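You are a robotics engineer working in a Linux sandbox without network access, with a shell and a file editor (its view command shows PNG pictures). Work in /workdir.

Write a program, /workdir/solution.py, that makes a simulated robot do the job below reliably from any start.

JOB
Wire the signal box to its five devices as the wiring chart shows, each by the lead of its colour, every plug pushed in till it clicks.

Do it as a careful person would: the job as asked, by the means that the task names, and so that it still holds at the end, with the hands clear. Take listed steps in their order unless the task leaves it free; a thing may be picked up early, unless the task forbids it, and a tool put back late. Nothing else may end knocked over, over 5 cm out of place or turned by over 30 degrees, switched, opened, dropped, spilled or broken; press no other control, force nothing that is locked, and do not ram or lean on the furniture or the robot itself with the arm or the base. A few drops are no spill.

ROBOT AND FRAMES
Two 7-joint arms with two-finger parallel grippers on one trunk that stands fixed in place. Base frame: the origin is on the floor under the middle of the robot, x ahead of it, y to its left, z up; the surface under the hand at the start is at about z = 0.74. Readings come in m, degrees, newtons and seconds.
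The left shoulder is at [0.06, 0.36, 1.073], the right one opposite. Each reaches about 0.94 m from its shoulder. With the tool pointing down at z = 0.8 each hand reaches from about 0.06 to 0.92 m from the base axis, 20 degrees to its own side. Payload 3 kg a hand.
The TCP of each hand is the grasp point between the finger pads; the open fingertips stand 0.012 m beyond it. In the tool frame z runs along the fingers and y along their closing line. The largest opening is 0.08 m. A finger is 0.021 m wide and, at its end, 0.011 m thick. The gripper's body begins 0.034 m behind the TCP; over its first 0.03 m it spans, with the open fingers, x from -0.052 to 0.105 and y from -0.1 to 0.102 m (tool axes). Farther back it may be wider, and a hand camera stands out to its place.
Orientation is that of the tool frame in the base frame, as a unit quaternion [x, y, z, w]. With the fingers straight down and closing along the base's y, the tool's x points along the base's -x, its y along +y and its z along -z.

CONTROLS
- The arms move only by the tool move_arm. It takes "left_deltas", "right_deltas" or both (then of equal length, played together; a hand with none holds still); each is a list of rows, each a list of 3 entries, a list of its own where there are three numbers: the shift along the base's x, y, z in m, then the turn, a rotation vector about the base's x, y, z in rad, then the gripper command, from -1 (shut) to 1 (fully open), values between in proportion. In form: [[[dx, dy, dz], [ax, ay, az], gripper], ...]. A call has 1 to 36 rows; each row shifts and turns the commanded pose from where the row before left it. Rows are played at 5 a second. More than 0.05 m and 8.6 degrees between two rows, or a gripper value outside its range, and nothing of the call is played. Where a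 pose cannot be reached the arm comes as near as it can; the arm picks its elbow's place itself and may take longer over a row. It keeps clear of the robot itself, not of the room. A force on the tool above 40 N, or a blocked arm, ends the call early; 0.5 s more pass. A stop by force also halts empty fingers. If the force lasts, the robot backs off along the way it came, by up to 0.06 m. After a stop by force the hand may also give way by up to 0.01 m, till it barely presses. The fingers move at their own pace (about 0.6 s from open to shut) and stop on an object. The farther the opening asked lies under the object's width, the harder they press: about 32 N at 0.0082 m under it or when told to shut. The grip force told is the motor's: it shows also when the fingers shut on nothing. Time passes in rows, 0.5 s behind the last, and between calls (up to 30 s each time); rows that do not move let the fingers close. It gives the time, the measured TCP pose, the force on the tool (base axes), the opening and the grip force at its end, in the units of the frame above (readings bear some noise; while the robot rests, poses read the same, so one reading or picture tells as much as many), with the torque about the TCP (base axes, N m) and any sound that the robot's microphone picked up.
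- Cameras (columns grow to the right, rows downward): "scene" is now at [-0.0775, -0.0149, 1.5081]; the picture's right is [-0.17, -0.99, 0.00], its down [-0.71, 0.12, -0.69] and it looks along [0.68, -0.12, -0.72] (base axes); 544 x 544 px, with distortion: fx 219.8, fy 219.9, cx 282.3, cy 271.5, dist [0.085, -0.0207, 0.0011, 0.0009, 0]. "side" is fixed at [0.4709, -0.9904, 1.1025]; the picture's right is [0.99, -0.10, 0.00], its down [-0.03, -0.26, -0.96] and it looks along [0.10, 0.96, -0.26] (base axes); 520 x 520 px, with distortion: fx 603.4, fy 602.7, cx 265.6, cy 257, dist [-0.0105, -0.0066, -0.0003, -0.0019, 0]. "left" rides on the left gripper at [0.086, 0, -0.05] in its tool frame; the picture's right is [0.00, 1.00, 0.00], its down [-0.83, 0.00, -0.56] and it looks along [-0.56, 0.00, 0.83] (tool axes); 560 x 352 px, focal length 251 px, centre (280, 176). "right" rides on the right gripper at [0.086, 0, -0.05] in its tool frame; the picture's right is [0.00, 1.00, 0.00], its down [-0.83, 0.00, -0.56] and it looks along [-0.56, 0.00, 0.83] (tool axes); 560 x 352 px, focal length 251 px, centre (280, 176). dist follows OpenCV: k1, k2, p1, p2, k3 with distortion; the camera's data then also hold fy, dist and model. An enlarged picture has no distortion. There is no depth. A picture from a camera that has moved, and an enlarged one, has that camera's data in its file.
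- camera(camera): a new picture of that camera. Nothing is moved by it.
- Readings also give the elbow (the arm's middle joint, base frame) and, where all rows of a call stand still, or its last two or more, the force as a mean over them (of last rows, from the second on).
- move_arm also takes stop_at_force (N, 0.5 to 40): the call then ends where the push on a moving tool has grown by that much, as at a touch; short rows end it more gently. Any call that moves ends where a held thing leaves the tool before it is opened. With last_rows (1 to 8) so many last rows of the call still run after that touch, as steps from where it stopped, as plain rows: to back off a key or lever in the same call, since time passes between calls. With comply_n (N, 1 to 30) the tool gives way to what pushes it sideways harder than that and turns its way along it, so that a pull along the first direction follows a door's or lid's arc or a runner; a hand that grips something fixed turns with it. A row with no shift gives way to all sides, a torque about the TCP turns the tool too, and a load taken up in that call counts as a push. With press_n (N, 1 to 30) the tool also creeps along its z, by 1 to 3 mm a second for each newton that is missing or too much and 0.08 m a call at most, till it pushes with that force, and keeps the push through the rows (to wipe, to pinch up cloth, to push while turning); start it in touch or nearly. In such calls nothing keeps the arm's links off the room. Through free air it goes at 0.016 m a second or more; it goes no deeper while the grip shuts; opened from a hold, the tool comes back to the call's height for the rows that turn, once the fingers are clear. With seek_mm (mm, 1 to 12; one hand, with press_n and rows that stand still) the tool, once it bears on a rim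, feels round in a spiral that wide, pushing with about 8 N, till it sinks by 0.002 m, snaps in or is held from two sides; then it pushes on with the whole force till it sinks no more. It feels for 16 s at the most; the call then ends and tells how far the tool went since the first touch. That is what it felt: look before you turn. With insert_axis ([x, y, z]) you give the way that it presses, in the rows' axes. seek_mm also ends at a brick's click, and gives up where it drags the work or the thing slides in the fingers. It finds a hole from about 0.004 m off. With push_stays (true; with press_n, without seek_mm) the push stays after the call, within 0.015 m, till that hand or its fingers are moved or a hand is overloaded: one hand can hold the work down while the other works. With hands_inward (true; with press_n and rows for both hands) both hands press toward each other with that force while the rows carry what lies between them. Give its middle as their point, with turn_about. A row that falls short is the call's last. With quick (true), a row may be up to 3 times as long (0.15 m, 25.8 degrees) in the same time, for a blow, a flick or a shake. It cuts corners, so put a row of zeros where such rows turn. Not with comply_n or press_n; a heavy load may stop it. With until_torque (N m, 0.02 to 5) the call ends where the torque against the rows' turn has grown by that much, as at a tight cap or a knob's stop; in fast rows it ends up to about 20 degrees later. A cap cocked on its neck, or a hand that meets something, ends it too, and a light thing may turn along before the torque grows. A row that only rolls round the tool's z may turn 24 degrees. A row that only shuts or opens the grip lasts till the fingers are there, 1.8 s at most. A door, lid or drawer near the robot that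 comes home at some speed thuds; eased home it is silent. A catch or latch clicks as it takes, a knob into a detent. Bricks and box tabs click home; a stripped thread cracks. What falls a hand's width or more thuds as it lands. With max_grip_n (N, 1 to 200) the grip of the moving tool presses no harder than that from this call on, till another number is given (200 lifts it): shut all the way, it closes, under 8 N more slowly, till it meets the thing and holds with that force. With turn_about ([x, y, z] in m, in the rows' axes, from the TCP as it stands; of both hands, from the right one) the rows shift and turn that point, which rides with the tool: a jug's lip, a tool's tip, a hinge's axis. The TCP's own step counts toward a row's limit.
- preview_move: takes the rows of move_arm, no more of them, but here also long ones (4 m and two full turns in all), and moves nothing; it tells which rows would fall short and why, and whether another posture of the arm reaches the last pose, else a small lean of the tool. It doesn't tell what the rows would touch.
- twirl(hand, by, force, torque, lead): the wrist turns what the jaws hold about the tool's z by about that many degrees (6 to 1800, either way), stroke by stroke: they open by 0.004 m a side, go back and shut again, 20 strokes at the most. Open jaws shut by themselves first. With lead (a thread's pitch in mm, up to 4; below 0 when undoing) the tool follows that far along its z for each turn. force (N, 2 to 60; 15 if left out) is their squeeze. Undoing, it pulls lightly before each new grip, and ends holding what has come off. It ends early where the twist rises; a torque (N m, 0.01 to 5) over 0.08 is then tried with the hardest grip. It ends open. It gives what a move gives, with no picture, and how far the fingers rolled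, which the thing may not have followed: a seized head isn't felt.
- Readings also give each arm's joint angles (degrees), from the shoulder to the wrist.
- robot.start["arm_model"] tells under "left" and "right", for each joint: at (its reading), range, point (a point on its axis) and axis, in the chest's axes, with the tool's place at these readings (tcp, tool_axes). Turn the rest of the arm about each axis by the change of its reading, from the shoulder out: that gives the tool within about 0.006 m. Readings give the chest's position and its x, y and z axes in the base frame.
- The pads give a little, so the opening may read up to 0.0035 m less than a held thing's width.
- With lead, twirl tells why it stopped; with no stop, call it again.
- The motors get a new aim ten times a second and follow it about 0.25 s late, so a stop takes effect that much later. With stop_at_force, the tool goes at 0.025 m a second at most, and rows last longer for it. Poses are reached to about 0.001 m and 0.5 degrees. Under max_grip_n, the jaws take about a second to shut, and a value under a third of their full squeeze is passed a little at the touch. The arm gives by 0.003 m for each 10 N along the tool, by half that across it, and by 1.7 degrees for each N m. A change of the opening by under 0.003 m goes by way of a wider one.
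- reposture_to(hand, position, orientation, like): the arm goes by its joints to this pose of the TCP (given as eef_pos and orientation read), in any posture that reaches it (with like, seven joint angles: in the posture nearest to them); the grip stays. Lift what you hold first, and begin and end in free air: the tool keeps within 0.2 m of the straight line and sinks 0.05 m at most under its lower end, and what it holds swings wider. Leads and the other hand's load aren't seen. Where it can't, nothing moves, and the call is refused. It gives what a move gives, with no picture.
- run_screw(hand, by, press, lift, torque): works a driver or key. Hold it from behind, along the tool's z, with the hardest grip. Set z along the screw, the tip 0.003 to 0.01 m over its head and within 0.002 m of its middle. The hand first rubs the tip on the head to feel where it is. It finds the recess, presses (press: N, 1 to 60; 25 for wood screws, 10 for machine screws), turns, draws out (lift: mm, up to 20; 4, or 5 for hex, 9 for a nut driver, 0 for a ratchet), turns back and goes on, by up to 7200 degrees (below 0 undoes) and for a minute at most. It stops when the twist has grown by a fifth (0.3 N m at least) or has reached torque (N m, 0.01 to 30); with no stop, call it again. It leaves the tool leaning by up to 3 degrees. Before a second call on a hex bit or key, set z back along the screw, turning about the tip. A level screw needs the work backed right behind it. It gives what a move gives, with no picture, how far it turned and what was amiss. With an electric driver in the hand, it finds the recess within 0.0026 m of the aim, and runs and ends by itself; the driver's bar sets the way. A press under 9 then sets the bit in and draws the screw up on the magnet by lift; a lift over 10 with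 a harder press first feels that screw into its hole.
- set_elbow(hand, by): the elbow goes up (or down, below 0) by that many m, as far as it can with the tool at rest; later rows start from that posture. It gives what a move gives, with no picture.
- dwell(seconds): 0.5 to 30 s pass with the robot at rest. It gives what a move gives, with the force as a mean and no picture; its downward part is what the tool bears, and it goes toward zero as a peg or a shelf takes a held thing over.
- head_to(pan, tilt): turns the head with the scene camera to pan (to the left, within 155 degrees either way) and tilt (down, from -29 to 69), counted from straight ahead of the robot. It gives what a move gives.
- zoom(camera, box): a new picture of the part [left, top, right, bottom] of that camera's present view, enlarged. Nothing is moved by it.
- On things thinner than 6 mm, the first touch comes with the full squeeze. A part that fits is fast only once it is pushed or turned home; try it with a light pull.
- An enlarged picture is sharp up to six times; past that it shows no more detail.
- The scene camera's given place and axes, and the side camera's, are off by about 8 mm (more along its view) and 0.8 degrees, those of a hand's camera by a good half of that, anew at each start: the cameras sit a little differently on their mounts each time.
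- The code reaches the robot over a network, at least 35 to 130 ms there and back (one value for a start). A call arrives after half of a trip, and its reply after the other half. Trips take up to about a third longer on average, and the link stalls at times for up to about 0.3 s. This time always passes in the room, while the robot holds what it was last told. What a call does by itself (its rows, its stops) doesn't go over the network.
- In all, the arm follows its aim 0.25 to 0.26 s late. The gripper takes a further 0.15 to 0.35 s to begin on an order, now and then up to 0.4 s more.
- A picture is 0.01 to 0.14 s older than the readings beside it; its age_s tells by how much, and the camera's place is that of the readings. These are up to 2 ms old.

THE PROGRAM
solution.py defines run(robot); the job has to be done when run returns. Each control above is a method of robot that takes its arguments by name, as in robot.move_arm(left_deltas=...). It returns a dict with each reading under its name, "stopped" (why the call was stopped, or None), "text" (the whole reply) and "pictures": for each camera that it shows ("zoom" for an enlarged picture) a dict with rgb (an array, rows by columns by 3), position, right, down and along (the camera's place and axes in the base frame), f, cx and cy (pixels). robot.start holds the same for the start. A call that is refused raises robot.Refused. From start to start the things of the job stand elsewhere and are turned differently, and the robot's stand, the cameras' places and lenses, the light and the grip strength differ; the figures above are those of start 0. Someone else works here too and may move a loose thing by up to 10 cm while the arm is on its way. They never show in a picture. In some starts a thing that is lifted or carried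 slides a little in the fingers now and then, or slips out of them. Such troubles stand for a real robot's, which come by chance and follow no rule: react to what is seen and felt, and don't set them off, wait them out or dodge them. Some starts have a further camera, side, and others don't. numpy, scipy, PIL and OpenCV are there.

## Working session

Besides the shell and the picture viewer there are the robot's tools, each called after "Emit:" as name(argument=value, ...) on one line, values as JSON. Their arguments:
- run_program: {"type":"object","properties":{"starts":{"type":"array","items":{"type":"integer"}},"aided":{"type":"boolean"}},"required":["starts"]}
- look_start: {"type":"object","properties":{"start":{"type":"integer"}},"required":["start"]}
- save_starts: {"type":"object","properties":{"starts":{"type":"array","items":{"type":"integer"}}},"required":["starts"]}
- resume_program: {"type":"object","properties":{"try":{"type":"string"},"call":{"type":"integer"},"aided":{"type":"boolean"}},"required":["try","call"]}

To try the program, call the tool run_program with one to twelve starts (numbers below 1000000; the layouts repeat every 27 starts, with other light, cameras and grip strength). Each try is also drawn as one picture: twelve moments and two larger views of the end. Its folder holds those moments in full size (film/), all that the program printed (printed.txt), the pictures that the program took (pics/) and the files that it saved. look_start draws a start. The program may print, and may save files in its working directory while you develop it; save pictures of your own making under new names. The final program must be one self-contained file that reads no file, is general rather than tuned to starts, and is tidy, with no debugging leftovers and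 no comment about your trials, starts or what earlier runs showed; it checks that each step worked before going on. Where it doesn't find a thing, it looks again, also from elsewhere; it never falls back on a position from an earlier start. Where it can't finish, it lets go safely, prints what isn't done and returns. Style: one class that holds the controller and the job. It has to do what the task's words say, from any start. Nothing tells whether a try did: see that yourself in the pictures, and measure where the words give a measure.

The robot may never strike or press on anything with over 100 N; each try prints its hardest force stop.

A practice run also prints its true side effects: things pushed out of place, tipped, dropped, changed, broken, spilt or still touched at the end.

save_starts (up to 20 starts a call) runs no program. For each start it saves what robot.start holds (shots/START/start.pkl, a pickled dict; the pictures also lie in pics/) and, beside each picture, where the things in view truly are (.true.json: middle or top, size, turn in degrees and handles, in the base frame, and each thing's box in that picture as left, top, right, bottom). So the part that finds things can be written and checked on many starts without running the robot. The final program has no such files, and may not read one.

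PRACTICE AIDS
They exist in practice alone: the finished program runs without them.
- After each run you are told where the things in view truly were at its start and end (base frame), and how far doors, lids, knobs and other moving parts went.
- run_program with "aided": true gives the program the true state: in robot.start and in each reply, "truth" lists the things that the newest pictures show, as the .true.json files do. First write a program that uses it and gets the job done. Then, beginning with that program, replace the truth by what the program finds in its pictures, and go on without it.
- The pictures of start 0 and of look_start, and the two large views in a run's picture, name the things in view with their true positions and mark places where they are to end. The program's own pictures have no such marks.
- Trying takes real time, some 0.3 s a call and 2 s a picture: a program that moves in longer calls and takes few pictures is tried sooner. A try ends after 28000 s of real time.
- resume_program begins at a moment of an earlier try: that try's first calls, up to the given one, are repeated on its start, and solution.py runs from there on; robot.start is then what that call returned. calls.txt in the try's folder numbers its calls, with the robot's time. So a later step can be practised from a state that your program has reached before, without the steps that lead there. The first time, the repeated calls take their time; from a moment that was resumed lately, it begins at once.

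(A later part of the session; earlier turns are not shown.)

Emit:
run_program(starts=[120,121,122,123,124,125,126,127])

```text
start 120: the program ran to its end; ended at 775 s after 363 calls; force stops 0; side effects: none; picture: runs/030_start120/film.png
truly, at the start (base frame, m): blue lead middle [0.689, -0.086, 0.743]; blue plug middle [0.737, 0.176, 0.749], turned 170.0 degrees; blue plug middle [0.641, -0.348, 0.749], turned -11.0 degrees; green lead middle [0.498, 0.001, 0.744]; green plug middle [0.483, 0.268, 0.748], turned 3.0 degrees; green plug middle [0.507, -0.265, 0.748], turned -177.0 degrees; red lead middle [0.577, 0.049, 0.744]; red plug middle [0.582, 0.316, 0.748], turned 179.0 degrees; red plug middle [0.578, -0.217, 0.748], turned 0.0 degrees; yellow lead middle [0.674, 0.048, 0.744]; yellow plug middle [0.693, 0.313, 0.748], turned -4.0 degrees; yellow plug middle [0.635, -0.215, 0.748], turned 166.0 degrees; white lead middle [0.557, -0.041, 0.744]; white plug middle [0.542, 0.225, 0.748], turned 3.0 degrees; white plug middle [0.567, -0.307, 0.748], turned -177.0 degrees; setting torch middle [0.57, 0.554, 0.803], turned -90.0 degrees
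truly, at the end (base frame, m): blue lead middle [0.633, 0.126, 0.756]; blue plug middle [0.752, 0.28, 0.78], turned -89.0 degrees; blue plug middle [0.752, -0.026, 0.779], turned -93.0 degrees; green lead middle [0.614, 0.167, 0.759]; green plug middle [0.752, 0.195, 0.78], turned -90.0 degrees; green plug middle [0.752, 0.112, 0.78], turned -91.0 degrees; red lead middle [0.614, -0.123, 0.759]; red plug middle [0.752, -0.072, 0.78], turned 89.0 degrees; red plug middle [0.752, -0.155, 0.78], turned 91.0 degrees; yellow lead middle [0.633, -0.082, 0.757]; yellow plug middle [0.752, 0.066, 0.78], turned -88.0 degrees; yellow plug middle [0.752, -0.24, 0.78], turned -91.0 degrees; white lead middle [0.641, -0.154, 0.76]; white plug middle [0.752, 0.02, 0.78], turned -90.0 degrees; white plug middle [0.752, -0.325, 0.78], turned -89.0 degrees; setting torch middle [0.57, 0.554, 0.803], turned -90.0 degrees

start 121: the program ran to its end; ended at 1196 s after 581 calls; force stops 0; side effects: none; picture: runs/030_start121/film.png
truly, at the start (base frame, m): blue lead middle [0.68, -0.152, 0.744]; blue plug middle [0.636, 0.105, 0.749], turned 21.0 degrees; blue plug middle [0.677, -0.418, 0.748], turned -178.0 degrees; green lead middle [0.473, 0.007, 0.744]; green plug middle [0.474, 0.274, 0.748], turned -1.0 degrees; green plug middle [0.465, -0.259, 0.748], turned 179.0 degrees; red lead middle [0.621, -0.005, 0.745]; red plug middle [0.574, 0.257, 0.748], turned -169.0 degrees; red plug middle [0.7, -0.255, 0.749], turned 26.0 degrees; yellow lead middle [0.664, -0.077, 0.743]; yellow plug middle [0.677, 0.189, 0.749], turned -1.0 degrees; yellow plug middle [0.655, -0.344, 0.749], turned 179.0 degrees; white lead middle [0.529, -0.088, 0.744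]; white plug middle [0.507, 0.177, 0.748], turned 4.0 degrees; white plug middle [0.546, -0.354, 0.748], turned -176.0 degrees; long foot plate middle [0.518, -0.585, 0.757], turned -90.0 degrees
truly, at the end (base frame, m): blue lead middle [0.597, 0.058, 0.763]; blue plug middle [0.702, 0.23, 0.78], turned -90.0 degrees; blue plug middle [0.702, -0.076, 0.78], turned -89.0 degrees; green lead middle [0.563, 0.111, 0.759]; green plug middle [0.702, 0.145, 0.78], turned -90.0 degrees; green plug middle [0.702, 0.062, 0.78], turned -92.0 degrees; red lead middle [0.585, -0.124, 0.758]; red plug middle [0.703, -0.122, 0.78], turned 89.0 degrees; red plug middle [0.703, -0.205, 0.78], turned 91.0 degrees; yellow lead middle [0.596, -0.118, 0.757]; yellow plug middle [0.702, 0.016, 0.78], turned -90.0 degrees; yellow plug middle [0.703, -0.29, 0.78], turned -90.0 degrees; white lead middle [0.59, -0.206, 0.762]; white plug middle [0.702, -0.031, 0.78], turned -87.0 degrees; white plug middle [0.703, -0.375, 0.78], turned -91.0 degrees; setting torch middle [0.52, 0.504, 0.803], turned -90.0 degrees

start 122: the program ran to its end; ended at 997 s after 461 calls; force stops 0; side effects: none; picture: runs/030_start122/film.png
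truly, at the start (base frame, m): blue lead middle [0.635, -0.19, 0.747]; blue plug middle [0.622, 0.077, 0.748], turned -175.0 degrees; blue plug middle [0.681, -0.45, 0.748], turned 15.0 degrees; green lead middle [0.454, -0.161, 0.744]; green plug middle [0.45, 0.105, 0.748], turned 0.0 degrees; green plug middle [0.451, -0.428, 0.748], turned -180.0 degrees; red lead middle [0.683, -0.223, 0.75]; red plug middle [0.689, 0.04, 0.748], turned -171.0 degrees; red plug middle [0.618, -0.478, 0.748], turned -23.0 degrees; yellow lead middle [0.629, -0.049, 0.744]; yellow plug middle [0.568, 0.21, 0.748], turned 12.0 degrees; yellow plug middle [0.686, -0.308, 0.748], turned -173.0 degrees; white lead middle [0.508, -0.121, 0.744]; white plug middle [0.511, 0.145, 0.748], turned -1.0 degrees; white plug middle [0.499, -0.387, 0.748], turned 179.0 degrees; setting torch middle [0.52, 0.454, 0.803], turned -90.0 degrees
truly, at the end (base frame, m): blue lead middle [0.588, 0.017, 0.756]; blue plug middle [0.702, 0.18, 0.78], turned 89.0 degrees; blue plug middle [0.702, -0.126, 0.78], turned 88.0 degrees; green lead middle [0.564, 0.067, 0.758]; green plug middle [0.702, 0.095, 0.78], turned -88.0 degrees; green plug middle [0.702, 0.012, 0.779], turned -94.0 degrees; red lead middle [0.573, -0.189, 0.76]; red plug middle [0.702, -0.172, 0.78], turned 89.0 degrees; red plug middle [0.702, -0.255, 0.78], turned 90.0 degrees; yellow lead middle [0.583, -0.181, 0.756]; yellow plug middle [0.702, -0.034, 0.78], turned -90.0 degrees; yellow plug middle [0.702, -0.34, 0.779], turned -94.0 degrees; white lead middle [0.592, -0.248, 0.758]; white plug middle [0.702, -0.08, 0.779], turned -86.0 degrees; white plug middle [0.702, -0.424, 0.779], turned -95.0 degrees; gold locating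 pin middle [0.675, 0.395, 0.769], turned -90.0 degrees

start 123: the program ran to its end; ended at 757 s after 351 calls; force stops 1, the hardest at 40 N; side effects: none; picture: runs/030_start123/film.png
truly, at the start (base frame, m): blue lead middle [0.634, 0.031, 0.743]; blue plug middle [0.633, 0.297, 0.749], turned -5.0 degrees; blue plug middle [0.635, -0.236, 0.749], turned 0.0 degrees; green lead middle [0.498, 0.009, 0.744]; green plug middle [0.486, 0.275, 0.748], turned 2.0 degrees; green plug middle [0.504, -0.258, 0.748], turned -178.0 degrees; red lead middle [0.596, 0.024, 0.743]; red plug middle [0.596, 0.29, 0.749], turned -180.0 degrees; red plug middle [0.596, -0.242, 0.749], turned -180.0 degrees; yellow lead middle [0.698, -0.07, 0.743]; yellow plug middle [0.704, 0.196, 0.749], turned -1.0 degrees; yellow plug middle [0.692, -0.337, 0.749], turned 179.0 degrees; white lead middle [0.543, 0.043, 0.744]; white plug middle [0.529, 0.309, 0.748], turned 2.0 degrees; white plug middle [0.551, -0.223, 0.748], turned -178.0 degrees; short top plate middle [0.662, -0.485, 0.757], turned -88.0 degrees
truly, at the end (base frame, m): blue lead middle [0.634, 0.175, 0.756]; blue plug middle [0.752, 0.33, 0.78], turned 89.0 degrees; blue plug middle [0.752, 0.024, 0.78], turned 91.0 degrees; green lead middle [0.614, 0.217, 0.759]; green plug middle [0.752, 0.245, 0.78], turned -89.0 degrees; green plug middle [0.752, 0.162, 0.78], turned -91.0 degrees; red lead middle [0.615, -0.077, 0.757]; red plug middle [0.752, -0.022, 0.78], turned -90.0 degrees; red plug middle [0.752, -0.105, 0.78], turned -92.0 degrees; yellow lead middle [0.632, -0.034, 0.758]; yellow plug middle [0.752, 0.116, 0.78], turned -90.0 degrees; yellow plug middle [0.752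, -0.19, 0.779], turned -93.0 degrees; white lead middle [0.64, -0.105, 0.764]; white plug middle [0.752, 0.07, 0.779], turned -87.0 degrees; white plug middle [0.752, -0.275, 0.78], turned -93.0 degrees; short top plate middle [0.662, -0.485, 0.757], turned -88.0 degrees

start 124: the program ran to its end; ended at 887 s after 402 calls; force stops 0; side effects: none; picture: runs/030_start124/film.png
truly, at the start (base frame, m): blue lead middle [0.651, -0.154, 0.745]; blue plug middle [0.675, 0.092, 0.748], turned -159.0 degrees; blue plug middle [0.595, -0.401, 0.748], turned 5.0 degrees; green lead middle [0.448, -0.076, 0.744]; green plug middle [0.434, 0.19, 0.748], turned 2.0 degrees; green plug middle [0.457, -0.342, 0.748], turned -178.0 degrees; red lead middle [0.541, -0.01, 0.743]; red plug middle [0.526, 0.256, 0.749], turned -177.0 degrees; red plug middle [0.556, -0.276, 0.749], turned -177.0 degrees; yellow lead middle [0.628, -0.051, 0.744]; yellow plug middle [0.587, 0.211, 0.748], turned 9.0 degrees; yellow plug middle [0.669, -0.314, 0.748], turned -175.0 degrees; white lead middle [0.501, -0.155, 0.744]; white plug middle [0.476, 0.11, 0.748], turned 5.0 degrees; white plug middle [0.52, -0.421, 0.748], turned -175.0 degrees; setting torch middle [0.52, 0.504, 0.803], turned -90.0 degrees
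truly, at the end (base frame, m): blue lead middle [0.587, 0.064, 0.756]; blue plug middle [0.702, 0.23, 0.78], turned 89.0 degrees; blue plug middle [0.702, -0.076, 0.779], turned 94.0 degrees; green lead middle [0.563, 0.113, 0.758]; green plug middle [0.702, 0.145, 0.78], turned -89.0 degrees; green plug middle [0.702, 0.062, 0.779], turned -94.0 degrees; red lead middle [0.572, -0.136, 0.76]; red plug middle [0.702, -0.121, 0.78], turned -89.0 degrees; red plug middle [0.703, -0.205, 0.78], turned -90.0 degrees; yellow lead middle [0.583, -0.131, 0.757]; yellow plug middle [0.702, 0.016, 0.78], turned -89.0 degrees; yellow plug middle [0.702, -0.289, 0.78], turned -93.0 degrees; white lead middle [0.592, -0.197, 0.759]; white plug middle [0.702, -0.03, 0.78], turned -89.0 degrees; white plug middle [0.702, -0.374, 0.78], turned -94.0 degrees; setting torch middle [0.52, 0.504, 0.803], turned -90.0 degrees

start 125: the program ran to its end; ended at 1156 s after 575 calls; force stops 0; side effects: none; picture: runs/030_start125/film.png
truly, at the start (base frame, m): blue lead middle [0.641, -0.015, 0.744]; blue plug middle [0.638, 0.236, 0.748], turned 20.0 degrees; blue plug middle [0.633, -0.266, 0.748], turned -160.0 degrees; green lead middle [0.495, -0.057, 0.744]; green plug middle [0.489, 0.21, 0.748], turned 1.0 degrees; green plug middle [0.496, -0.323, 0.748], turned -179.0 degrees; red lead middle [0.609, -0.129, 0.745]; red plug middle [0.588, 0.131, 0.748], turned -16.0 degrees; red plug middle [0.665, -0.389, 0.748], turned -173.0 degrees; yellow lead middle [0.637, 0.052, 0.746]; yellow plug middle [0.59, 0.315, 0.748], turned 8.0 degrees; yellow plug middle [0.683, -0.212, 0.748], turned -169.0 degrees; white lead middle [0.562, -0.091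, 0.744]; white plug middle [0.536, 0.174, 0.748], turned 5.0 degrees; white plug middle [0.582, -0.357, 0.748], turned -175.0 degrees; long foot plate middle [0.568, -0.535, 0.757], turned -90.0 degrees
truly, at the end (base frame, m): blue lead middle [0.633, 0.121, 0.756]; blue plug middle [0.752, 0.28, 0.78], turned -89.0 degrees; blue plug middle [0.752, -0.026, 0.78], turned -92.0 degrees; green lead middle [0.614, 0.166, 0.759]; green plug middle [0.752, 0.195, 0.78], turned -90.0 degrees; green plug middle [0.752, 0.112, 0.78], turned -90.0 degrees; red lead middle [0.703, -0.084, 0.758]; red plug middle [0.752, -0.072, 0.78], turned 91.0 degrees; red plug middle [0.752, -0.154, 0.78], turned 89.0 degrees; yellow lead middle [0.677, -0.114, 0.767]; yellow plug middle [0.752, 0.066, 0.78], turned -90.0 degrees; yellow plug middle [0.753, -0.24, 0.78], turned -90.0 degrees; white lead middle [0.674, -0.162, 0.775]; white plug middle [0.752, 0.02, 0.78], turned -90.0 degrees; white plug middle [0.753, -0.325, 0.78], turned -91.0 degrees; setting torch middle [0.57, 0.554, 0.803], turned -90.0 degrees

start 126: the program ran to its end; ended at 800 s after 369 calls; force stops 0; side effects: none; picture: runs/030_start126/film.png
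truly, at the start (base frame, m): blue lead middle [0.539, -0.063, 0.743]; blue plug middle [0.543, 0.203, 0.749], turned 180.0 degrees; blue plug middle [0.535, -0.33, 0.749], turned -1.0 degrees; green lead middle [0.401, -0.032, 0.744]; green plug middle [0.401, 0.234, 0.748], turned 0.0 degrees; green plug middle [0.396, -0.299, 0.748], turned 180.0 degrees; red lead middle [0.51, 0.021, 0.743]; red plug middle [0.527, 0.287, 0.749], turned 176.0 degrees; red plug middle [0.492, -0.245, 0.749], turned 176.0 degrees; yellow lead middle [0.613, -0.056, 0.743]; yellow plug middle [0.628, 0.21, 0.749], turned -3.0 degrees; yellow plug middle [0.597, -0.322, 0.749], turned 177.0 degrees; white lead middle [0.444, -0.114, 0.744]; white plug middle [0.444, 0.153, 0.748], turned -1.0 degrees; white plug middle [0.437, -0.38, 0.748], turned 179.0 degrees; setting torch middle [0.47, 0.554, 0.803], turned -90.0 degrees
truly, at the end (base frame, m): blue lead middle [0.533, 0.124, 0.757]; blue plug middle [0.652, 0.28, 0.78], turned -89.0 degrees; blue plug middle [0.652, -0.026, 0.78], turned -88.0 degrees; green lead middle [0.514, 0.167, 0.759]; green plug middle [0.652, 0.195, 0.78], turned -88.0 degrees; green plug middle [0.652, 0.112, 0.78], turned -92.0 degrees; red lead middle [0.515, -0.131, 0.757]; red plug middle [0.652, -0.072, 0.78], turned -87.0 degrees; red plug middle [0.652, -0.155, 0.78], turned -93.0 degrees; yellow lead middle [0.532, -0.083, 0.757]; yellow plug middle [0.652, 0.066, 0.779], turned -86.0 degrees; yellow plug middle [0.652, -0.24, 0.78], turned -91.0 degrees; white lead middle [0.54, -0.154, 0.765]; white plug middle [0.652, 0.02, 0.78], turned -88.0 degrees; white plug middle [0.653, -0.325, 0.78], turned -92.0 degrees; short top plate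 middle [0.562, -0.535, 0.757], turned -88.0 degrees

start 127: the program ran to its end; ended at 751 s after 364 calls; force stops 0; side effects: none; picture: runs/030_start127/film.png
truly, at the start (base frame, m): blue lead middle [0.639, -0.055, 0.743]; blue plug middle [0.624, 0.211, 0.749], turned -2.0 degrees; blue plug middle [0.654, -0.321, 0.749], turned 3.0 degrees; green lead middle [0.495, 0.013, 0.744]; green plug middle [0.488, 0.279, 0.748], turned 1.0 degrees; green plug middle [0.497, -0.254, 0.748], turned -179.0 degrees; red lead middle [0.593, 0.072, 0.743]; red plug middle [0.589, 0.338, 0.749], turned -179.0 degrees; red plug middle [0.597, -0.195, 0.749], turned -179.0 degrees; yellow lead middle [0.735, -0.023, 0.743]; yellow plug middle [0.729, 0.244, 0.749], turned 1.0 degrees; yellow plug middle [0.74, -0.289, 0.749], turned -179.0 degrees; white lead middle [0.563, -0.003, 0.744]; white plug middle [0.562, 0.264, 0.748], turned 0.0 degrees; white plug middle [0.558, -0.269, 0.748], turned 180.0 degrees; long foot plate middle [0.568, -0.485, 0.757], turned -90.0 degrees
truly, at the end (base frame, m): blue lead middle [0.635, 0.177, 0.756]; blue plug middle [0.752, 0.33, 0.78], turned 91.0 degrees; blue plug middle [0.752, 0.024, 0.78], turned 93.0 degrees; green lead middle [0.614, 0.217, 0.758]; green plug middle [0.752, 0.245, 0.78], turned -88.0 degrees; green plug middle [0.752, 0.162, 0.779], turned -94.0 degrees; red lead middle [0.614, -0.075, 0.759]; red plug middle [0.752, -0.022, 0.78], turned 88.0 degrees; red plug middle [0.752, -0.105, 0.78], turned 92.0 degrees; yellow lead middle [0.633, -0.032, 0.757]; yellow plug middle [0.752, 0.116, 0.779], turned -87.0 degrees; yellow plug middle [0.753, -0.19, 0.78], turned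 -91.0 degrees; white lead middle [0.641, -0.104, 0.759]; white plug middle [0.752, 0.07, 0.78], turned -89.0 degrees; white plug middle [0.752, -0.275, 0.779], turned -94.0 degrees; short top plate middle [0.662, -0.485, 0.757], turned -88.0 degrees
```

```bash
cd /workdir; for d in runs/030_*; do echo "$d: $(cat $d/printed.txt | tr '\n' ' ' | cut -c1-200)"; done
```

```text
runs/030_start120: 
runs/030_start121: 
runs/030_start122: 
runs/030_start123: 
runs/030_start124: 
runs/030_start125: 
runs/030_start126: 
runs/030_start127: 
```

Emit:
run_program(starts=[128,129,130,131,132,133,134])

```text
start 128: the program ran to its end; ended at 786 s after 376 calls; force stops 0; side effects: none; picture: runs/031_start128/film.png
truly, at the start (base frame, m): blue lead middle [0.585, -0.067, 0.743]; blue plug middle [0.548, 0.197, 0.749], turned 7.0 degrees; blue plug middle [0.62, -0.331, 0.749], turned 7.0 degrees; green lead middle [0.395, 0.072, 0.744]; green plug middle [0.402, 0.339, 0.748], turned -2.0 degrees; green plug middle [0.381, -0.194, 0.748], turned 178.0 degrees; red lead middle [0.511, 0.094, 0.743]; red plug middle [0.546, 0.357, 0.749], turned 174.0 degrees; red plug middle [0.48, -0.17, 0.749], turned -7.0 degrees; yellow lead middle [0.533, 0.078, 0.745]; yellow plug middle [0.497, 0.338, 0.748], turned 178.0 degrees; yellow plug middle [0.577, -0.182, 0.748], turned 6.0 degrees; white lead middle [0.452, -0.002, 0.744]; white plug middle [0.446, 0.265, 0.748], turned 1.0 degrees; white plug middle [0.452, -0.268, 0.748], turned -179.0 degrees; setting torch middle [0.47, 0.604, 0.803], turned -90.0 degrees
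truly, at the end (base frame, m): blue lead middle [0.533, 0.164, 0.756]; blue plug middle [0.652, 0.33, 0.78], turned -87.0 degrees; blue plug middle [0.652, 0.024, 0.78], turned -91.0 degrees; green lead middle [0.514, 0.215, 0.759]; green plug middle [0.652, 0.245, 0.78], turned -87.0 degrees; green plug middle [0.652, 0.162, 0.78], turned -90.0 degrees; red lead middle [0.513, -0.072, 0.759]; red plug middle [0.652, -0.022, 0.78], turned -89.0 degrees; red plug middle [0.652, -0.105, 0.78], turned -91.0 degrees; yellow lead middle [0.534, -0.032, 0.757]; yellow plug middle [0.652, 0.116, 0.78], turned 89.0 degrees; yellow plug middle [0.652, -0.19, 0.78], turned 91.0 degrees; white lead middle [0.541, -0.103, 0.759]; white plug middle [0.652, 0.07, 0.78], turned -89.0 degrees; white plug middle [0.653, -0.275, 0.78], turned -92.0 degrees; setting torch middle [0.47, 0.604, 0.803], turned -90.0 degrees

start 129: the program ran to its end; ended at 792 s after 386 calls; force stops 1, the hardest at 40 N; side effects: none; picture: runs/031_start129/film.png
truly, at the start (base frame, m): blue lead middle [0.54, -0.032, 0.743]; blue plug middle [0.54, 0.235, 0.749], turned -179.0 degrees; blue plug middle [0.54, -0.298, 0.749], turned 0.0 degrees; green lead middle [0.414, 0.053, 0.744]; green plug middle [0.406, 0.319, 0.748], turned 1.0 degrees; green plug middle [0.416, -0.214, 0.748], turned -179.0 degrees; red lead middle [0.49, -0.023, 0.743]; red plug middle [0.487, 0.243, 0.749], turned -179.0 degrees; red plug middle [0.492, -0.29, 0.749], turned -179.0 degrees; yellow lead middle [0.599, -0.007, 0.743]; yellow plug middle [0.608, 0.26, 0.749], turned -2.0 degrees; yellow plug middle [0.591, -0.273, 0.749], turned 178.0 degrees; white lead middle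 [0.467, -0.109, 0.744]; white plug middle [0.463, 0.158, 0.748], turned 0.0 degrees; white plug middle [0.466, -0.375, 0.748], turned -180.0 degrees; setting torch middle [0.47, 0.554, 0.803], turned -90.0 degrees
truly, at the end (base frame, m): blue lead middle [0.533, 0.128, 0.757]; blue plug middle [0.652, 0.28, 0.78], turned -87.0 degrees; blue plug middle [0.652, -0.026, 0.78], turned -91.0 degrees; green lead middle [0.514, 0.167, 0.759]; green plug middle [0.652, 0.195, 0.78], turned -89.0 degrees; green plug middle [0.652, 0.112, 0.78], turned -92.0 degrees; red lead middle [0.532, -0.079, 0.76]; red plug middle [0.652, -0.072, 0.78], turned -90.0 degrees; red plug middle [0.653, -0.155, 0.78], turned -90.0 degrees; yellow lead middle [0.531, -0.082, 0.759]; yellow plug middle [0.652, 0.066, 0.78], turned -88.0 degrees; yellow plug middle [0.653, -0.24, 0.78], turned -91.0 degrees; white lead middle [0.54, -0.154, 0.764]; white plug middle [0.652, 0.02, 0.78], turned -87.0 degrees; white plug middle [0.653, -0.325, 0.78], turned -92.0 degrees; setting torch middle [0.47, 0.554, 0.803], turned -90.0 degrees

start 130: the program ran to its end; ended at 756 s after 355 calls; force stops 0; side effects: none; picture: runs/031_start130/film.png
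truly, at the start (base frame, m): blue lead middle [0.584, -0.078, 0.743]; blue plug middle [0.58, 0.188, 0.749], turned -178.0 degrees; blue plug middle [0.589, -0.345, 0.749], turned 1.0 degrees; green lead middle [0.45, -0.093, 0.744]; green plug middle [0.456, 0.173, 0.748], turned -2.0 degrees; green plug middle [0.439, -0.359, 0.748], turned 178.0 degrees; red lead middle [0.561, 0.007, 0.743]; red plug middle [0.562, 0.273, 0.749], turned 180.0 degrees; red plug middle [0.56, -0.26, 0.749], turned 180.0 degrees; yellow lead middle [0.645, -0.133, 0.743]; yellow plug middle [0.66, 0.133, 0.749], turned -3.0 degrees; yellow plug middle [0.63, -0.399, 0.749], turned 177.0 degrees; white lead middle [0.508, 0.003, 0.744]; white plug middle [0.493, 0.269, 0.748], turned 2.0 degrees; white plug middle [0.516, -0.263, 0.748], turned -178.0 degrees; setting torch middle [0.52, 0.504, 0.803], turned -90.0 degrees
truly, at the end (base frame, m): blue lead middle [0.583, 0.071, 0.757]; blue plug middle [0.702, 0.23, 0.78], turned -88.0 degrees; blue plug middle [0.702, -0.076, 0.78], turned -92.0 degrees; green lead middle [0.564, 0.117, 0.759]; green plug middle [0.702, 0.145, 0.78], turned -89.0 degrees; green plug middle [0.702, 0.062, 0.78], turned -91.0 degrees; red lead middle [0.563, -0.171, 0.759]; red plug middle [0.702, -0.122, 0.78], turned -89.0 degrees; red plug middle [0.702, -0.205, 0.78], turned -90.0 degrees; yellow lead middle [0.583, -0.132, 0.757]; yellow plug middle [0.702, 0.016, 0.78], turned -89.0 degrees; yellow plug middle [0.703, -0.29, 0.78], turned -92.0 degrees; white lead middle [0.591, -0.204, 0.76]; white plug middle [0.702, -0.03, 0.78], turned -88.0 degrees; white plug middle [0.703, -0.375, 0.78], turned -91.0 degrees; setting torch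 middle [0.52, 0.504, 0.803], turned -90.0 degrees

start 131: the program ran to its end; ended at 927 s after 441 calls; force stops 0; side effects: none; picture: runs/031_start131/film.png
truly, at the start (base frame, m): blue lead middle [0.609, -0.115, 0.745]; blue plug middle [0.589, 0.142, 0.748], turned 166.0 degrees; blue plug middle [0.667, -0.37, 0.748], turned -4.0 degrees; green lead middle [0.431, -0.032, 0.744]; green plug middle [0.427, 0.235, 0.748], turned 0.0 degrees; green plug middle [0.43, -0.298, 0.748], turned -180.0 degrees; red lead middle [0.644, -0.129, 0.744]; red plug middle [0.686, 0.132, 0.748], turned -4.0 degrees; red plug middle [0.606, -0.39, 0.748], turned 174.0 degrees; yellow lead middle [0.671, -0.028, 0.743]; yellow plug middle [0.667, 0.229, 0.749], turned -12.0 degrees; yellow plug middle [0.645, -0.273, 0.749], turned -35.0 degrees; white lead middle [0.537, 0.058, 0.744]; white plug middle [0.581, 0.321, 0.748], turned -10.0 degrees; white plug middle [0.489, -0.204, 0.748], turned 170.0 degrees; setting torch middle [0.52, 0.554, 0.803], turned -90.0 degrees
truly, at the end (base frame, m): blue lead middle [0.583, 0.114, 0.757]; blue plug middle [0.702, 0.28, 0.78], turned 92.0 degrees; blue plug middle [0.702, -0.026, 0.78], turned 91.0 degrees; green lead middle [0.564, 0.167, 0.759]; green plug middle [0.702, 0.195, 0.78], turned -91.0 degrees; green plug middle [0.702, 0.112, 0.78], turned -91.0 degrees; red lead middle [0.578, -0.127, 0.757]; red plug middle [0.702, -0.072, 0.78], turned -89.0 degrees; red plug middle [0.702, -0.155, 0.78], turned -89.0 degrees; yellow lead middle [0.59, -0.101, 0.755]; yellow plug middle [0.702, 0.066, 0.78], turned -87.0 degrees; yellow plug middle [0.702, -0.24, 0.779], turned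 -94.0 degrees; white lead middle [0.591, -0.154, 0.763]; white plug middle [0.702, 0.02, 0.78], turned -90.0 degrees; white plug middle [0.703, -0.325, 0.78], turned -90.0 degrees; short top plate middle [0.612, -0.535, 0.757], turned -88.0 degrees

start 132: the program ran to its end; ended at 1186 s after 544 calls; force stops 0; side effects: none; picture: runs/031_start132/film.png
truly, at the start (base frame, m): blue lead middle [0.703, -0.202, 0.745]; blue plug middle [0.732, 0.06, 0.748], turned 179.0 degrees; blue plug middle [0.657, -0.463, 0.748], turned -9.0 degrees; green lead middle [0.494, -0.203, 0.744]; green plug middle [0.501, 0.063, 0.748], turned -2.0 degrees; green plug middle [0.482, -0.469, 0.748], turned 178.0 degrees; red lead middle [0.688, -0.052, 0.744]; red plug middle [0.637, 0.208, 0.748], turned 12.0 degrees; red plug middle [0.727, -0.314, 0.748], turned -174.0 degrees; yellow lead middle [0.682, -0.087, 0.746]; yellow plug middle [0.677, 0.178, 0.748], turned -9.0 degrees; yellow plug middle [0.685, -0.352, 0.748], turned 178.0 degrees; white lead middle [0.559, -0.103, 0.744]; white plug middle [0.543, 0.163, 0.748], turned 3.0 degrees; white plug middle [0.569, -0.37, 0.748], turned -177.0 degrees; long foot plate middle [0.568, -0.635, 0.757], turned -90.0 degrees
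truly, at the end (base frame, m): blue lead middle [0.643, 0.008, 0.757]; blue plug middle [0.752, 0.18, 0.78], turned 89.0 degrees; blue plug middle [0.752, -0.126, 0.78], turned -90.0 degrees; green lead middle [0.614, 0.068, 0.759]; green plug middle [0.752, 0.095, 0.78], turned -89.0 degrees; green plug middle [0.752, 0.013, 0.78], turned -92.0 degrees; red lead middle [0.629, -0.177, 0.76]; red plug middle [0.753, -0.172, 0.78], turned 91.0 degrees; red plug middle [0.753, -0.255, 0.78], turned 91.0 degrees; yellow lead middle [0.639, -0.182, 0.762]; yellow plug middle [0.752, -0.033, 0.78], turned 89.0 degrees; yellow plug middle [0.752, -0.339, 0.78], turned 89.0 degrees; white lead middle [0.64, -0.251, 0.762]; white plug middle [0.752, -0.08, 0.78], turned -89.0 degrees; white plug middle [0.753, -0.425, 0.78], turned -92.0 degrees; setting torch middle [0.57, 0.454, 0.803], turned -90.0 degrees

start 133: the program ran to its end; ended at 1187 s after 546 calls; force stops 1, the hardest at 40 N; side effects: none; picture: runs/031_start133/film.png
truly, at the start (base frame, m): blue lead middle [0.612, -0.178, 0.743]; blue plug middle [0.605, 0.089, 0.749], turned -4.0 degrees; blue plug middle [0.618, -0.444, 0.749], turned 1.0 degrees; green lead middle [0.449, -0.066, 0.744]; green plug middle [0.442, 0.201, 0.748], turned 1.0 degrees; green plug middle [0.45, -0.332, 0.748], turned -179.0 degrees; red lead middle [0.559, -0.076, 0.743]; red plug middle [0.555, 0.191, 0.749], turned -179.0 degrees; red plug middle [0.564, -0.342, 0.749], turned -179.0 degrees; yellow lead middle [0.689, -0.124, 0.743]; yellow plug middle [0.691, 0.143, 0.749], turned 0.0 degrees; yellow plug middle [0.687, -0.39, 0.749], turned 180.0 degrees; white lead middle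 [0.508, -0.111, 0.744]; white plug middle [0.497, 0.155, 0.748], turned 2.0 degrees; white plug middle [0.513, -0.378, 0.748], turned -178.0 degrees; setting torch middle [0.52, 0.504, 0.803], turned -90.0 degrees
truly, at the end (base frame, m): blue lead middle [0.613, 0.047, 0.772]; blue plug middle [0.702, 0.23, 0.78], turned -90.0 degrees; blue plug middle [0.702, -0.076, 0.78], turned -90.0 degrees; green lead middle [0.586, 0.044, 0.773]; green plug middle [0.702, 0.145, 0.78], turned -89.0 degrees; green plug middle [0.702, 0.062, 0.78], turned -90.0 degrees; red lead middle [0.59, -0.14, 0.77]; red plug middle [0.702, -0.121, 0.78], turned -91.0 degrees; red plug middle [0.703, -0.205, 0.78], turned -90.0 degrees; yellow lead middle [0.582, -0.144, 0.759]; yellow plug middle [0.702, 0.016, 0.78], turned -90.0 degrees; yellow plug middle [0.703, -0.29, 0.78], turned -90.0 degrees; white lead middle [0.589, -0.203, 0.761]; white plug middle [0.702, -0.03, 0.78], turned -87.0 degrees; white plug middle [0.703, -0.375, 0.78], turned -92.0 degrees; setting torch middle [0.52, 0.504, 0.803], turned -90.0 degrees

start 134: the program ran to its end; ended at 1364 s after 650 calls; force stops 0; side effects: none; picture: runs/031_start134/film.png
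truly, at the start (base frame, m): blue lead middle [0.731, -0.106, 0.744]; blue plug middle [0.737, 0.161, 0.748], turned 180.0 degrees; blue plug middle [0.731, -0.372, 0.748], turned -1.0 degrees; green lead middle [0.533, 0.056, 0.744]; green plug middle [0.568, 0.32, 0.748], turned -8.0 degrees; green plug middle [0.492, -0.208, 0.748], turned 171.0 degrees; red lead middle [0.684, 0.054, 0.744]; red plug middle [0.64, 0.317, 0.748], turned -169.0 degrees; red plug middle [0.735, -0.207, 0.748], turned 8.0 degrees; yellow lead middle [0.707, 0.02, 0.745]; yellow plug middle [0.721, 0.286, 0.748], turned 0.0 degrees; yellow plug middle [0.658, -0.241, 0.748], turned 169.0 degrees; white lead middle [0.603, -0.098, 0.744]; white plug middle [0.558, 0.164, 0.749], turned 12.0 degrees; white plug middle [0.64, -0.362, 0.748], turned -171.0 degrees; setting torch middle [0.57, 0.554, 0.803], turned -90.0 degrees
truly, at the end (base frame, m): blue lead middle [0.712, 0.073, 0.777]; blue plug middle [0.752, 0.279, 0.78], turned 93.0 degrees; blue plug middle [0.752, -0.025, 0.78], turned 89.0 degrees; green lead middle [0.612, 0.149, 0.761]; green plug middle [0.752, 0.196, 0.779], turned -90.0 degrees; green plug middle [0.752, 0.113, 0.78], turned -91.0 degrees; red lead middle [0.652, -0.046, 0.761]; red plug middle [0.752, -0.072, 0.779], turned 91.0 degrees; red plug middle [0.752, -0.155, 0.78], turned 90.0 degrees; yellow lead middle [0.632, -0.08, 0.756]; yellow plug middle [0.752, 0.067, 0.779], turned -88.0 degrees; yellow plug middle [0.753, -0.24, 0.78], turned -91.0 degrees; white lead middle [0.641, -0.15, 0.761]; white plug middle [0.752, 0.02, 0.78], turned -91.0 degrees; white plug middle [0.752, -0.325, 0.78], turned -93.0 degrees; gold locating pin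 middle [0.725, 0.495, 0.769], turned -90.0 degrees
```

```bash
cd /workdir; for d in runs/031_*; do echo "$d: $(cat $d/printed.txt | tr '\n' ' ' | cut -c1-200)"; done; cmp solution.py runs/031_start134/solution.py && cmp solution.py bak/final_029.py && echo same
```

```text
runs/031_start128: 
runs/031_start129: 
runs/031_start130: 
runs/031_start131: 
runs/031_start132: 
runs/031_start133: 
runs/031_start134: 
same
```

View /workdir/runs/031_start134/film.png

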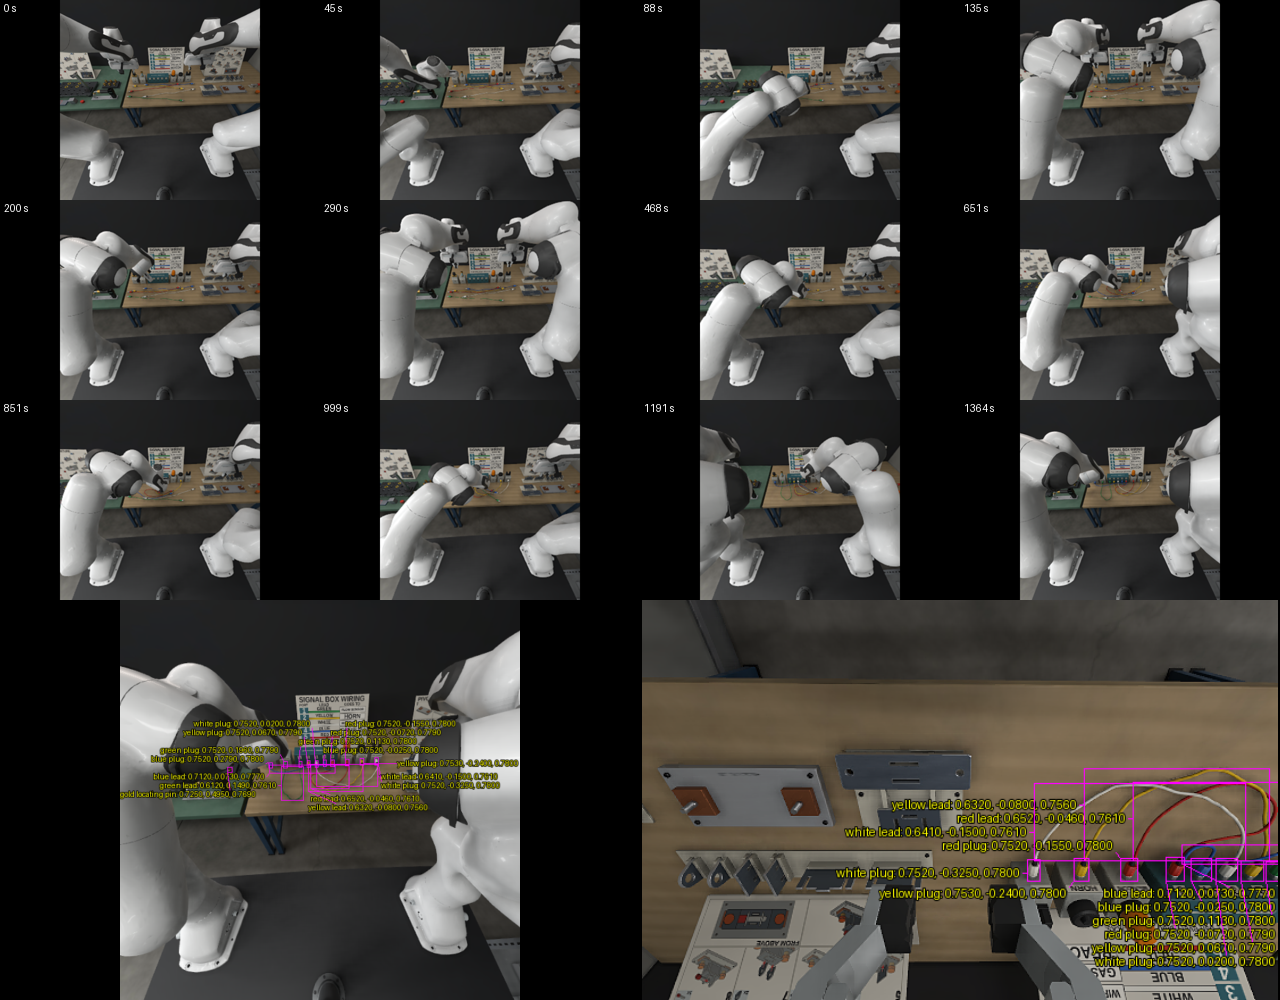

